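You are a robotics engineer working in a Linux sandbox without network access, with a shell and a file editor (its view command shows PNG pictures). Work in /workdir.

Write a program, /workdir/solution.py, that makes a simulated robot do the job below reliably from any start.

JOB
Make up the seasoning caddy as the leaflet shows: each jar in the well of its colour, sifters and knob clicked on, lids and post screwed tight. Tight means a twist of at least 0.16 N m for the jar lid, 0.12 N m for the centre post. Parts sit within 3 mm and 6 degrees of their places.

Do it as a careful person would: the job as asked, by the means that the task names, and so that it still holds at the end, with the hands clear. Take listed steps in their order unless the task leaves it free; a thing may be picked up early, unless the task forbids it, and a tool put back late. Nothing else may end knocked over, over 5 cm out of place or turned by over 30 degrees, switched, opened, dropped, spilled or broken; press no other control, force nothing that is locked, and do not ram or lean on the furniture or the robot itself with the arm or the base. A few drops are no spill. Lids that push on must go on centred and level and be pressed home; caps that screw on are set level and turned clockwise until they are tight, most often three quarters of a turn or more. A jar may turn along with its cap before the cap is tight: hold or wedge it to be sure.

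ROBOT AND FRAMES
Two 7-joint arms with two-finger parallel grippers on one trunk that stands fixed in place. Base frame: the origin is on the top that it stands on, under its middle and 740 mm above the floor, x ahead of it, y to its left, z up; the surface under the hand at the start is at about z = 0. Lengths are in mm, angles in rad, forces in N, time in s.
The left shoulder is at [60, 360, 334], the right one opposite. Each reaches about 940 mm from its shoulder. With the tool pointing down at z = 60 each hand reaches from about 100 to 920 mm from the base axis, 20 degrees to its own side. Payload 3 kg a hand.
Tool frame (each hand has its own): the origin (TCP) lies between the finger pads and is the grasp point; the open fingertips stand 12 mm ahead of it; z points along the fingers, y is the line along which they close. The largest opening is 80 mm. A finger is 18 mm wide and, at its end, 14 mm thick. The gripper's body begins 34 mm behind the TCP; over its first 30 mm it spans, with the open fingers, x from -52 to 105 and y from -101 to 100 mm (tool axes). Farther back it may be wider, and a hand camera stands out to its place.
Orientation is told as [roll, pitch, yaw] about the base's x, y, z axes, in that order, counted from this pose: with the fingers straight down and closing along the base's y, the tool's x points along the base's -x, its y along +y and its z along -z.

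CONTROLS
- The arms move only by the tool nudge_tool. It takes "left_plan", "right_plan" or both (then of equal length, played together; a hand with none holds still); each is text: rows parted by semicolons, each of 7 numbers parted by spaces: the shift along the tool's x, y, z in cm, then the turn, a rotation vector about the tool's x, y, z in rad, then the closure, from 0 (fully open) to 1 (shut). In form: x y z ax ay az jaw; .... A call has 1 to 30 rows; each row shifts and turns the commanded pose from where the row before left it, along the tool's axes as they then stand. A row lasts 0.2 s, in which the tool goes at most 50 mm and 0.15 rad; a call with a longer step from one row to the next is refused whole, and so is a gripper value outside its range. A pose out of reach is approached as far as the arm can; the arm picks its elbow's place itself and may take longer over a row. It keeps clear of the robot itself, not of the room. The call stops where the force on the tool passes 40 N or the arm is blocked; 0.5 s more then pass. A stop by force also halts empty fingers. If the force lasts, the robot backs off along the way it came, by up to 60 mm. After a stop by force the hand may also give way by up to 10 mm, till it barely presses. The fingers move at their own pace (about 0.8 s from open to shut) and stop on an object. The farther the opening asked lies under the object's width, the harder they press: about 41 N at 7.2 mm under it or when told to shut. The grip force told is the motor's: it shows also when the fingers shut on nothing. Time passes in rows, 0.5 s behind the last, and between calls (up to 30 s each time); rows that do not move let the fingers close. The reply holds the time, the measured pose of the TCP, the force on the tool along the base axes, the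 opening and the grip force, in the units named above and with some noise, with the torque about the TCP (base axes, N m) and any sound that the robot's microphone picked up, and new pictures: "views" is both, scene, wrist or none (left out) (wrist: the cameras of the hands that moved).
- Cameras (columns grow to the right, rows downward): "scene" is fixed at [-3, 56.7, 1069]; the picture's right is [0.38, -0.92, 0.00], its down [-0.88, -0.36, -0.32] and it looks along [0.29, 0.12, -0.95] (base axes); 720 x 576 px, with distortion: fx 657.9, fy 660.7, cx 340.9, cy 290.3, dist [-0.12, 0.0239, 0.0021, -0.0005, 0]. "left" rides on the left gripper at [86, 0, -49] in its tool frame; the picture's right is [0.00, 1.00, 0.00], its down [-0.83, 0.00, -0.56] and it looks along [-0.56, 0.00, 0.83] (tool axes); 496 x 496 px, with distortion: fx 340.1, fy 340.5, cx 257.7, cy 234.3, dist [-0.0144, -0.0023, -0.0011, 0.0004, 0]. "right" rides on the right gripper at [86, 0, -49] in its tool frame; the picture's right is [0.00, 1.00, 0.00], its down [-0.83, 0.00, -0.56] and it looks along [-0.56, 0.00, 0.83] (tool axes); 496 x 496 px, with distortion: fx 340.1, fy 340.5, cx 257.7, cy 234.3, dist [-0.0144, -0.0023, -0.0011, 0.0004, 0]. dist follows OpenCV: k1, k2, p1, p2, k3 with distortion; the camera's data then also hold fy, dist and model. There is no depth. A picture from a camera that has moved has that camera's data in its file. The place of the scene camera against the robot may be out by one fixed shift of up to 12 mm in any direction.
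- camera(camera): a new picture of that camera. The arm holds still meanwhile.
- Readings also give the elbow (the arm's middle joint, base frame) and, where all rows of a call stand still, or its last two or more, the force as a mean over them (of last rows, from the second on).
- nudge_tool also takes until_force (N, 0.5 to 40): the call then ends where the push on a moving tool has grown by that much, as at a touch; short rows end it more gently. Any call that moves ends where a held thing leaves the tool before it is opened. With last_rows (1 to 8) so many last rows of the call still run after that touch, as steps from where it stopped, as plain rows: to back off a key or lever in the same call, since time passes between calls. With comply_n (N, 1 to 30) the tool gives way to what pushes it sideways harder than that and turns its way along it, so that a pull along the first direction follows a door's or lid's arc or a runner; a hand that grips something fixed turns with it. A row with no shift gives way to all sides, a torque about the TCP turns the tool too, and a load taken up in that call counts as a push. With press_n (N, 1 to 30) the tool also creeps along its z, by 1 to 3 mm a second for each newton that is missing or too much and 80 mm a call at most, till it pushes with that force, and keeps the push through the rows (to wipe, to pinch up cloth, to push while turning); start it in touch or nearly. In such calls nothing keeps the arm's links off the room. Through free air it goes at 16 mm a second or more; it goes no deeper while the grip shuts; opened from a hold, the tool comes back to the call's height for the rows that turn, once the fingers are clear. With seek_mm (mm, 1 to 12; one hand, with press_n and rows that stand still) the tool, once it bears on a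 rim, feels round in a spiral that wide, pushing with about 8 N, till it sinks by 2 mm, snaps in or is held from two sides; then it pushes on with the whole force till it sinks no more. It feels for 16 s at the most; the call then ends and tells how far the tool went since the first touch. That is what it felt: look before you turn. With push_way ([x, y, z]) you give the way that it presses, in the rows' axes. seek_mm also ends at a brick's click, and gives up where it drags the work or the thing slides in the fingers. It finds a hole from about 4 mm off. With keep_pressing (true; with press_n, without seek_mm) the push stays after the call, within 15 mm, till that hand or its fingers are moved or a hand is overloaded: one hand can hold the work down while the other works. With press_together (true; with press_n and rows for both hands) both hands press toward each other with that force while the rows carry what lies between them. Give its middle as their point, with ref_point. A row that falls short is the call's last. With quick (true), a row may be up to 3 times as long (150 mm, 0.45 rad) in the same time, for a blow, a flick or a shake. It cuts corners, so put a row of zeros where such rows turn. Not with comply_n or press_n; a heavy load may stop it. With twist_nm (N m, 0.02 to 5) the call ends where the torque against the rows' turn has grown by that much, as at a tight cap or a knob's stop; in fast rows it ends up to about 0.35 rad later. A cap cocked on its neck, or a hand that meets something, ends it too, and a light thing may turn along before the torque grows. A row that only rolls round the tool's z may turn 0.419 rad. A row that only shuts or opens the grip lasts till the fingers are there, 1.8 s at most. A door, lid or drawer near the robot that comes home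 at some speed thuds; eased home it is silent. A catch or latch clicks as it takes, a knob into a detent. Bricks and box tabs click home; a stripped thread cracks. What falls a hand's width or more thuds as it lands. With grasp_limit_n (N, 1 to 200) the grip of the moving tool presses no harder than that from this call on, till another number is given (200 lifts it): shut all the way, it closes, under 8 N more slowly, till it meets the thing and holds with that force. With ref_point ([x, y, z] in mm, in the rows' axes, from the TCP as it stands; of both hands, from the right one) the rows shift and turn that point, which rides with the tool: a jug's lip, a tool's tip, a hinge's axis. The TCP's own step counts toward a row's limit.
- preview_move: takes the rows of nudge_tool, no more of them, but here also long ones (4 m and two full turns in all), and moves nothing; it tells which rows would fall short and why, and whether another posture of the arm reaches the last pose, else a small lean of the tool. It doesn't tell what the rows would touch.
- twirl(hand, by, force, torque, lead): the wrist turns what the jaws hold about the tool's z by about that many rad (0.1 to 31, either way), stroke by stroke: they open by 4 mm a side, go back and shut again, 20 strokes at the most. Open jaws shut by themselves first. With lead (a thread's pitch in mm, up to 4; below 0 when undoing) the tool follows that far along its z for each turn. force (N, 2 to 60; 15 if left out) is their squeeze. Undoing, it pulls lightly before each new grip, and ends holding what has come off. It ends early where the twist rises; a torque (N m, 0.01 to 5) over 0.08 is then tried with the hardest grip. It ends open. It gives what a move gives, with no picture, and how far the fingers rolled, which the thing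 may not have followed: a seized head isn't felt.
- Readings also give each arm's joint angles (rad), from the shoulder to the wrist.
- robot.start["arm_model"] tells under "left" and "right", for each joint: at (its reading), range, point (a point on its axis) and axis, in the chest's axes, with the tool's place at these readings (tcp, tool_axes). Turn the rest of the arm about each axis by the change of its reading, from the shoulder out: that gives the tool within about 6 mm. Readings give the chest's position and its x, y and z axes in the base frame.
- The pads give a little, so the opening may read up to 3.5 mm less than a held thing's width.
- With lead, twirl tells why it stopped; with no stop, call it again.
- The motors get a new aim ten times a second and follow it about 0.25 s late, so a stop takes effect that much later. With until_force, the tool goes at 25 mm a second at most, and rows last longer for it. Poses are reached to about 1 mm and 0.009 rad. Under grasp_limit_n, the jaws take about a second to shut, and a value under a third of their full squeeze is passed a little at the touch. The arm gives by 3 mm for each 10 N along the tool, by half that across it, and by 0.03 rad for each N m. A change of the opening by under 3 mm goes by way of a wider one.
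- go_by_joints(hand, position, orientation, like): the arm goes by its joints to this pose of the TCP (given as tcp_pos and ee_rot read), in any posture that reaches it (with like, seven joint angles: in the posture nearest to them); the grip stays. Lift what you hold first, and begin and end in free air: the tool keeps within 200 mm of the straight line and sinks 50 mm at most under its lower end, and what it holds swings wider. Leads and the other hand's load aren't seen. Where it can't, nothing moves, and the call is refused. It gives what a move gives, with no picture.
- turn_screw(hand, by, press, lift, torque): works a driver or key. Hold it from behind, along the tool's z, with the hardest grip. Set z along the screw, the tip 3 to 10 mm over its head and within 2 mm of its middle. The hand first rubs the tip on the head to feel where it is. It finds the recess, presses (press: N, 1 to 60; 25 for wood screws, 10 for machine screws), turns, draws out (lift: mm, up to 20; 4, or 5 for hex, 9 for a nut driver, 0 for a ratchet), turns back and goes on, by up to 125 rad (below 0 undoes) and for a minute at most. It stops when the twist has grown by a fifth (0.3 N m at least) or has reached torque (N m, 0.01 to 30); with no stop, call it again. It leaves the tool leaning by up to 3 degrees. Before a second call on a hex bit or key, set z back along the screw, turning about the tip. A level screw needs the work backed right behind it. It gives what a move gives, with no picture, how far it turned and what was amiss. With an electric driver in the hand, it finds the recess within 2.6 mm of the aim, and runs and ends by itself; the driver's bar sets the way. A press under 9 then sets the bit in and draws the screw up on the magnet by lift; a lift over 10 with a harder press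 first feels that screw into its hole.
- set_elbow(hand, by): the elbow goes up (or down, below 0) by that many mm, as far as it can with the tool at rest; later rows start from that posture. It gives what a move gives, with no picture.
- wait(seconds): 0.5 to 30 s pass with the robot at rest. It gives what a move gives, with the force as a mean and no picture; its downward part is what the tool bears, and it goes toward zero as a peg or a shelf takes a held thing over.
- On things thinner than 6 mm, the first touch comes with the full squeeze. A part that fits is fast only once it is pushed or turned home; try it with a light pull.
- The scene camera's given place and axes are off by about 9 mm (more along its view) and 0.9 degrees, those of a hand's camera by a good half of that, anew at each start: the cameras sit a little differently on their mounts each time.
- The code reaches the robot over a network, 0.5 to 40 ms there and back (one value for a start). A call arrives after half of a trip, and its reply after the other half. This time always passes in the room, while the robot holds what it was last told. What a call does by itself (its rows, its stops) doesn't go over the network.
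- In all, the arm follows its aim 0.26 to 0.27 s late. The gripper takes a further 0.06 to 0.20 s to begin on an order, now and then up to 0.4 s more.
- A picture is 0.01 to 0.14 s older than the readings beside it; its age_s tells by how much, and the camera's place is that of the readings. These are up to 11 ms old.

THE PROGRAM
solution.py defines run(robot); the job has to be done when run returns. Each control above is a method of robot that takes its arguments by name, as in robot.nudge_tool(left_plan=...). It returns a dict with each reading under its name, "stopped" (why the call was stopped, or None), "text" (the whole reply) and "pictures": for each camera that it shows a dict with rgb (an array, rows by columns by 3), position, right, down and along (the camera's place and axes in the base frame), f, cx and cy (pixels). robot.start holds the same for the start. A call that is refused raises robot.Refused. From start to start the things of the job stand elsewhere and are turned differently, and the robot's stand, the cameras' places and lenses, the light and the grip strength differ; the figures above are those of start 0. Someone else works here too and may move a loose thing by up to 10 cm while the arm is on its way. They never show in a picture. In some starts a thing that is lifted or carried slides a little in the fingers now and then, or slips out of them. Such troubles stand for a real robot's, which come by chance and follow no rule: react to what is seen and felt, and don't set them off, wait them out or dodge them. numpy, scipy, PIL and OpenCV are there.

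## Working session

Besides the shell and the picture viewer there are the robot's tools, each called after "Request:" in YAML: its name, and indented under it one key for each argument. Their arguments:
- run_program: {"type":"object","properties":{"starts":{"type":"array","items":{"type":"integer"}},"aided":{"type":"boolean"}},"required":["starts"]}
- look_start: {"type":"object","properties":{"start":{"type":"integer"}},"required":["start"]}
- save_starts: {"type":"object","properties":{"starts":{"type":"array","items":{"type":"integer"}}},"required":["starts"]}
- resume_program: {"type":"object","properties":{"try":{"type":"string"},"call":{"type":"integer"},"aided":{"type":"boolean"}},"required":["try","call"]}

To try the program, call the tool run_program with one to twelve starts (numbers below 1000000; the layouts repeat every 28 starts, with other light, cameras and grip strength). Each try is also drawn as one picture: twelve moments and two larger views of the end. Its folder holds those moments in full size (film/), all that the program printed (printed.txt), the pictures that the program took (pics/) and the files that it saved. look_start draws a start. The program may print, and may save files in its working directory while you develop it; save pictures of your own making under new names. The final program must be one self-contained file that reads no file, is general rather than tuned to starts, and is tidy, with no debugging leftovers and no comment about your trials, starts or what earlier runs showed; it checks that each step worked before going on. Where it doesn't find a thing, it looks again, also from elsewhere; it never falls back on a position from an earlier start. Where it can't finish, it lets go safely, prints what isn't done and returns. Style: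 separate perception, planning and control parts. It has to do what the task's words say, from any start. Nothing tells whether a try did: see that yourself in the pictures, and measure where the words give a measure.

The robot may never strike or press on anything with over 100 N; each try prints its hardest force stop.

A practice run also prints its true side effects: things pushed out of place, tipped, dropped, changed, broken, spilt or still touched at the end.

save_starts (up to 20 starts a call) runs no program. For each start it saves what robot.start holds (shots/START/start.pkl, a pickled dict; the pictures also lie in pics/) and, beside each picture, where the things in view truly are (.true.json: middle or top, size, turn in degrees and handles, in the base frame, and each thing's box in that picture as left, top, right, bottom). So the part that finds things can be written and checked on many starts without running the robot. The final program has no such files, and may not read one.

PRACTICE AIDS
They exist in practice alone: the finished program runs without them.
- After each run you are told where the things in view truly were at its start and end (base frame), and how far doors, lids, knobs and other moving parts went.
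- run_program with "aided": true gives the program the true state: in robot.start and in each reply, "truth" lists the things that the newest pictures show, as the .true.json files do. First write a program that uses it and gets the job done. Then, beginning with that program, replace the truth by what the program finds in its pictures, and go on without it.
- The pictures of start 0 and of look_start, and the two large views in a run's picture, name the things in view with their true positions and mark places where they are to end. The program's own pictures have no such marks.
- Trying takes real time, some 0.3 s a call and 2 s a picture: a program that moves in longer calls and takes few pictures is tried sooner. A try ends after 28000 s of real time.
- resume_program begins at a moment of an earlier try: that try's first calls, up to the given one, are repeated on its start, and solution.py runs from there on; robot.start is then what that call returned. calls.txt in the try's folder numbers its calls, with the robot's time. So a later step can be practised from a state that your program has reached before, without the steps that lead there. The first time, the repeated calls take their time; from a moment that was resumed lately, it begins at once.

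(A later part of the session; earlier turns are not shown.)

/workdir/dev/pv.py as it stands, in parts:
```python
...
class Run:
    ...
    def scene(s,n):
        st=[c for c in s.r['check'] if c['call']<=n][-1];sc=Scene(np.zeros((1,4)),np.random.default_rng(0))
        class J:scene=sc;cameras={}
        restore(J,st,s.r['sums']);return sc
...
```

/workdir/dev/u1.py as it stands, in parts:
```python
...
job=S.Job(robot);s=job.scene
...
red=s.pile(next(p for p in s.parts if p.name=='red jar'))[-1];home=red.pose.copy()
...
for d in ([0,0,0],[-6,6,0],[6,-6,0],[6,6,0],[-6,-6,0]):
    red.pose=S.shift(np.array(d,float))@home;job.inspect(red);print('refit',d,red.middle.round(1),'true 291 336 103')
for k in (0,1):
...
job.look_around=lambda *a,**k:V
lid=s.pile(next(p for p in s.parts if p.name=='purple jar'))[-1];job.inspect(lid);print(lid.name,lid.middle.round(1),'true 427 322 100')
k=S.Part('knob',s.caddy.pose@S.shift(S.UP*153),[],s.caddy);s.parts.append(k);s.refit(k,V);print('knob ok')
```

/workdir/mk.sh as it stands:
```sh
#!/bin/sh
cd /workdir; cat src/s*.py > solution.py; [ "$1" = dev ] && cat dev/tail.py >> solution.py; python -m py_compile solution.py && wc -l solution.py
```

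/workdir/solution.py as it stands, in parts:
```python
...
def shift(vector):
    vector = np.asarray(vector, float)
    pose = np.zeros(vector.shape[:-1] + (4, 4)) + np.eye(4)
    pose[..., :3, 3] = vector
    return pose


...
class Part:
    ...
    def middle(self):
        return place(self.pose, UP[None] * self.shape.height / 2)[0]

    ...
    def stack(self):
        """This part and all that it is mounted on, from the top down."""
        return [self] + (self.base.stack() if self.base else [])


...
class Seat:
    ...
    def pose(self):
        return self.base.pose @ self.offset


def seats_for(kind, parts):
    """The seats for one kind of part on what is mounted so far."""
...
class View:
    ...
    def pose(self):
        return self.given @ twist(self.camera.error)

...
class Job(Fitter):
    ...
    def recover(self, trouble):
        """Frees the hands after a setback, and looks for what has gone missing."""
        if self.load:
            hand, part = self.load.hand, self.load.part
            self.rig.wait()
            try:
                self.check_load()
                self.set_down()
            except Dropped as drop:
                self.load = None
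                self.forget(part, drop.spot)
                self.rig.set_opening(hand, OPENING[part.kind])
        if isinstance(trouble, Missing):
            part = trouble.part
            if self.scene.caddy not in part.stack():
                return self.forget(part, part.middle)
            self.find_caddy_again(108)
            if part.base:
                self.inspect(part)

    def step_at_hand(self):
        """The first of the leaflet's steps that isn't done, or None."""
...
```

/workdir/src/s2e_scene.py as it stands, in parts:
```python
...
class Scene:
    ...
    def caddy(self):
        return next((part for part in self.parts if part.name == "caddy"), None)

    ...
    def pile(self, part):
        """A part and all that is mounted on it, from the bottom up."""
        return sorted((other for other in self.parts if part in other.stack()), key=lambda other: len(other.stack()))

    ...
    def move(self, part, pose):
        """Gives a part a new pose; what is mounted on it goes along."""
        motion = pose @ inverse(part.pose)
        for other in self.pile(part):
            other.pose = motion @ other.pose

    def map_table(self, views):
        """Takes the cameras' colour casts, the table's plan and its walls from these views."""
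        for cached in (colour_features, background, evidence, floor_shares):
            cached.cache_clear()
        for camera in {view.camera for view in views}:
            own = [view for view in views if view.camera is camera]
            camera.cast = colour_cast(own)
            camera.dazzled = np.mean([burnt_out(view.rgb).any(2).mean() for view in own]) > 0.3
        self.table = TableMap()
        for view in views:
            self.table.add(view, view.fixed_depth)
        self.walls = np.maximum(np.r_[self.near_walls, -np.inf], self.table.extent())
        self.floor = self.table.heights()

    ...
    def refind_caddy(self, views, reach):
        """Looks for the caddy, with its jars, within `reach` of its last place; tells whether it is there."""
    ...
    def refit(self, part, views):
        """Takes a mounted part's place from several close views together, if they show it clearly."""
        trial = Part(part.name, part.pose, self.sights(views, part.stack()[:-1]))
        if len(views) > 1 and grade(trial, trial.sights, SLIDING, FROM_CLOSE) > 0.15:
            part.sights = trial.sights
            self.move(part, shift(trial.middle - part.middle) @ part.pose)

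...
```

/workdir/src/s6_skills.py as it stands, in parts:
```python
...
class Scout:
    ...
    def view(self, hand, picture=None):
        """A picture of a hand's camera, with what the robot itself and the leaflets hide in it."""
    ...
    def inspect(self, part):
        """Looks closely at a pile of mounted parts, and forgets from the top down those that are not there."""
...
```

```bash
cd /workdir && export OMP_NUM_THREADS=1 OPENBLAS_NUM_THREADS=1 && cp src_051/s2e_scene.py src_051/s6_skills.py src/ && cat > dev/e1.py <<'EOF'
from dev.ed import sub
sub('s2e_scene','''    def map_table(self''','''    def centre_pile(self, part):
        """Takes the places of a pile of mounted parts from their seats, whatever single views have made of them."""
        for other in self.pile(part.stack()[-2]):
            seat = next(seat for seat in seats_for(other.kind, [other.base]) if seat.name == other.name)
            other.pose, other.sights = shift((seat.pose - other.pose)[:3, 3] * [1, 1, 0]) @ other.pose, []

    def map_table(self''')
sub('s7_job','''            if part.base:
                self.inspect(part)
''','''            if part.base:
                self.scene.centre_pile(part)
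                self.inspect(part)
''')
sub('dev/u1.py','red.pose=S.shift(np.array(d,float))@home;job.inspect(red)','s.move(red.base,S.shift(np.array(d,float)/2)@red.base.pose);red.pose=S.shift(np.array(d,float))@home;s.refind_caddy([view(427),view(429)],24);s.centre_pile(red);job.inspect(red)')
sub('dev/u1.py','[-1];job.inspect(lid)','[-1];s.centre_pile(lid);job.inspect(lid)')
sub('dev/u1.py',"k=S.Part('knob',s.caddy.pose@S.shift(S.UP*153),[],s.caddy);s.parts.append(k);s.refit(k,V);print('knob ok')","k=S.Part('post',s.caddy.pose@S.shift(S.UP*28),[],s.caddy);s.parts.append(k);s.centre_pile(k);print('post',k.middle.round(1))")
EOF
python -m dev.e1 && ./mk.sh && python -m dev.tidy | head -3
(timeout 130 python -u -m dev.u2 > /tmp/u2.txt 2>&1 &
 timeout 60 python -u -m dev.u1 > /tmp/u1.txt 2>&1; timeout 80 python -u -m dev.dry 3 > /tmp/d3.txt 2>&1; wait); tail -14 /tmp/u1.txt; tail -20 /tmp/u2.txt | cut -c1-400; cat /tmp/d3.txt | cut -c1-400; diff final_051.py solution.py
```

```text
2876 solution.py
blank runs []
long [] trailing []
unused ['__str__']
{'blue jar': ['sifter']} ['sifter', 'blue jar'] jar
['sifter'] []
['blue jar', 'sifter'] [364.28822014 378.70909356 103.23764423] {} {} lid
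[(np.float64(2.0), [0.0, -0.2, -1.69]), (np.float64(2.3), [0.0, -0.4, -1.69])]
refit [0, 0, 0] [291.  336.3 103.3] true 291 336 103
refit [-6, 6, 0] [290.9 336.3 103.3] true 291 336 103
refit [6, -6, 0] [291.  336.3 103.3] true 291 336 103
refit [6, 6, 0] [291.  336.3 103.3] true 291 336 103
refit [-6, -6, 0] [290.9 336.3 103.2] true 291 336 103
views 0 True
views 1 True
lid [427.1 321.7  99.3] true 427 322 100
post [356.6 306.8  96.3]
[array([122., 241.,   4.])] [array([272., 354.,  57.])]
caddy_move 1 True
caddy_move 0 True
== 14 CADDY l 18mm -29deg sifter:r26>26(table)[9] sifter:r0>0[4] lid:r0>0[3] lid:r0>0[3] CADDY l 16mm -126deg lid:l0>0[3] lid:l0>0[3] lid:r11>11(table)[4] lid:r0>0[2] post:l11>11[8] knob:l11>11[7] | sim 639 calls 324 cpu 84 tops [199. 215. 292. 410.]
The caddy is made up.
<dev.lib.Job object at 0x7fc9652b3e00>
== 3 green:l33>57(table)[8] CADDY l 57mm 74deg sifter:l23>0(table)[3] CADDY l 8mm 69deg sifter:r26>26(table)[15] CADDY l 0mm -74deg lid:l16>0(table)[3] lid:l2>11(table)[3] | sim 893 calls 433 cpu 52 tops [205. 254. 290. 328.]
The caddy is made up.
1062a1063,1068
>     def centre_pile(self, part):
>         """Takes the places of a pile of mounted parts from their seats, whatever single views have made of them."""
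>         for other in self.pile(part.stack()[-2]):
>             seat = next(seat for seat in seats_for(other.kind, [other.base]) if seat.name == other.name)
>             other.pose, other.sights = shift((seat.pose - other.pose)[:3, 3] * [1, 1, 0]) @ other.pose, []
> 
1679a1686,1690
> def crowding(centres, parts):
>     """By how much a caddy at these places is too near to loose parts for a hand to get at them."""
>     return sum(np.maximum(0, 280 - length(centres[..., :2] - part.middle[:2])) for part in parts)
> 
> 
1998c2009
<     def caddy_shifts(self):
---
>     def caddy_shifts(self, shunned):
2006a2018
>         cost += crowding(centre + shifts, shunned)
2009c2021
<     def caddy_move(self, seats):
---
>     def caddy_move(self, seats, shunned=()):
2011a2024
>         It also makes room round the `shunned` parts.
2020,2021c2033,2035
<             beyond = beyond_reach(place(motions, places))
<             return (beyond == 0).sum(-1) - np.minimum(beyond, 150).sum(-1) / 400
---
>             moved = place(motions, places)
>             beyond, too_near = beyond_reach(moved), crowding(moved[..., -1, :], shunned)
>             return (beyond == 0).sum(-1) - np.minimum(beyond, 150).sum(-1) / 400 - too_near / 15
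2024c2038
<         for offset, way in product(self.caddy_shifts(), (1, -1)):
---
>         for offset, way in product(self.caddy_shifts(shunned), (1, -1)):
2789a2804,2807
>         hemmed_in = [part for part in stuck
>                      if crowding(scene.caddy.middle, [part]) > 15 and not scene.over_caddy(part.middle)]
>         if hemmed_in and (turn := planner.caddy_move(seats, hemmed_in)):
>             return self.move_caddy(*turn)
2809a2828
>                 self.scene.centre_pile(part)
```

```bash
cd /workdir && cat src/s*.py | cmp - solution.py && python -m py_compile solution.py && echo intact && grep -c "development only\|open(\|pickle" solution.py
```

```text
intact
0
```

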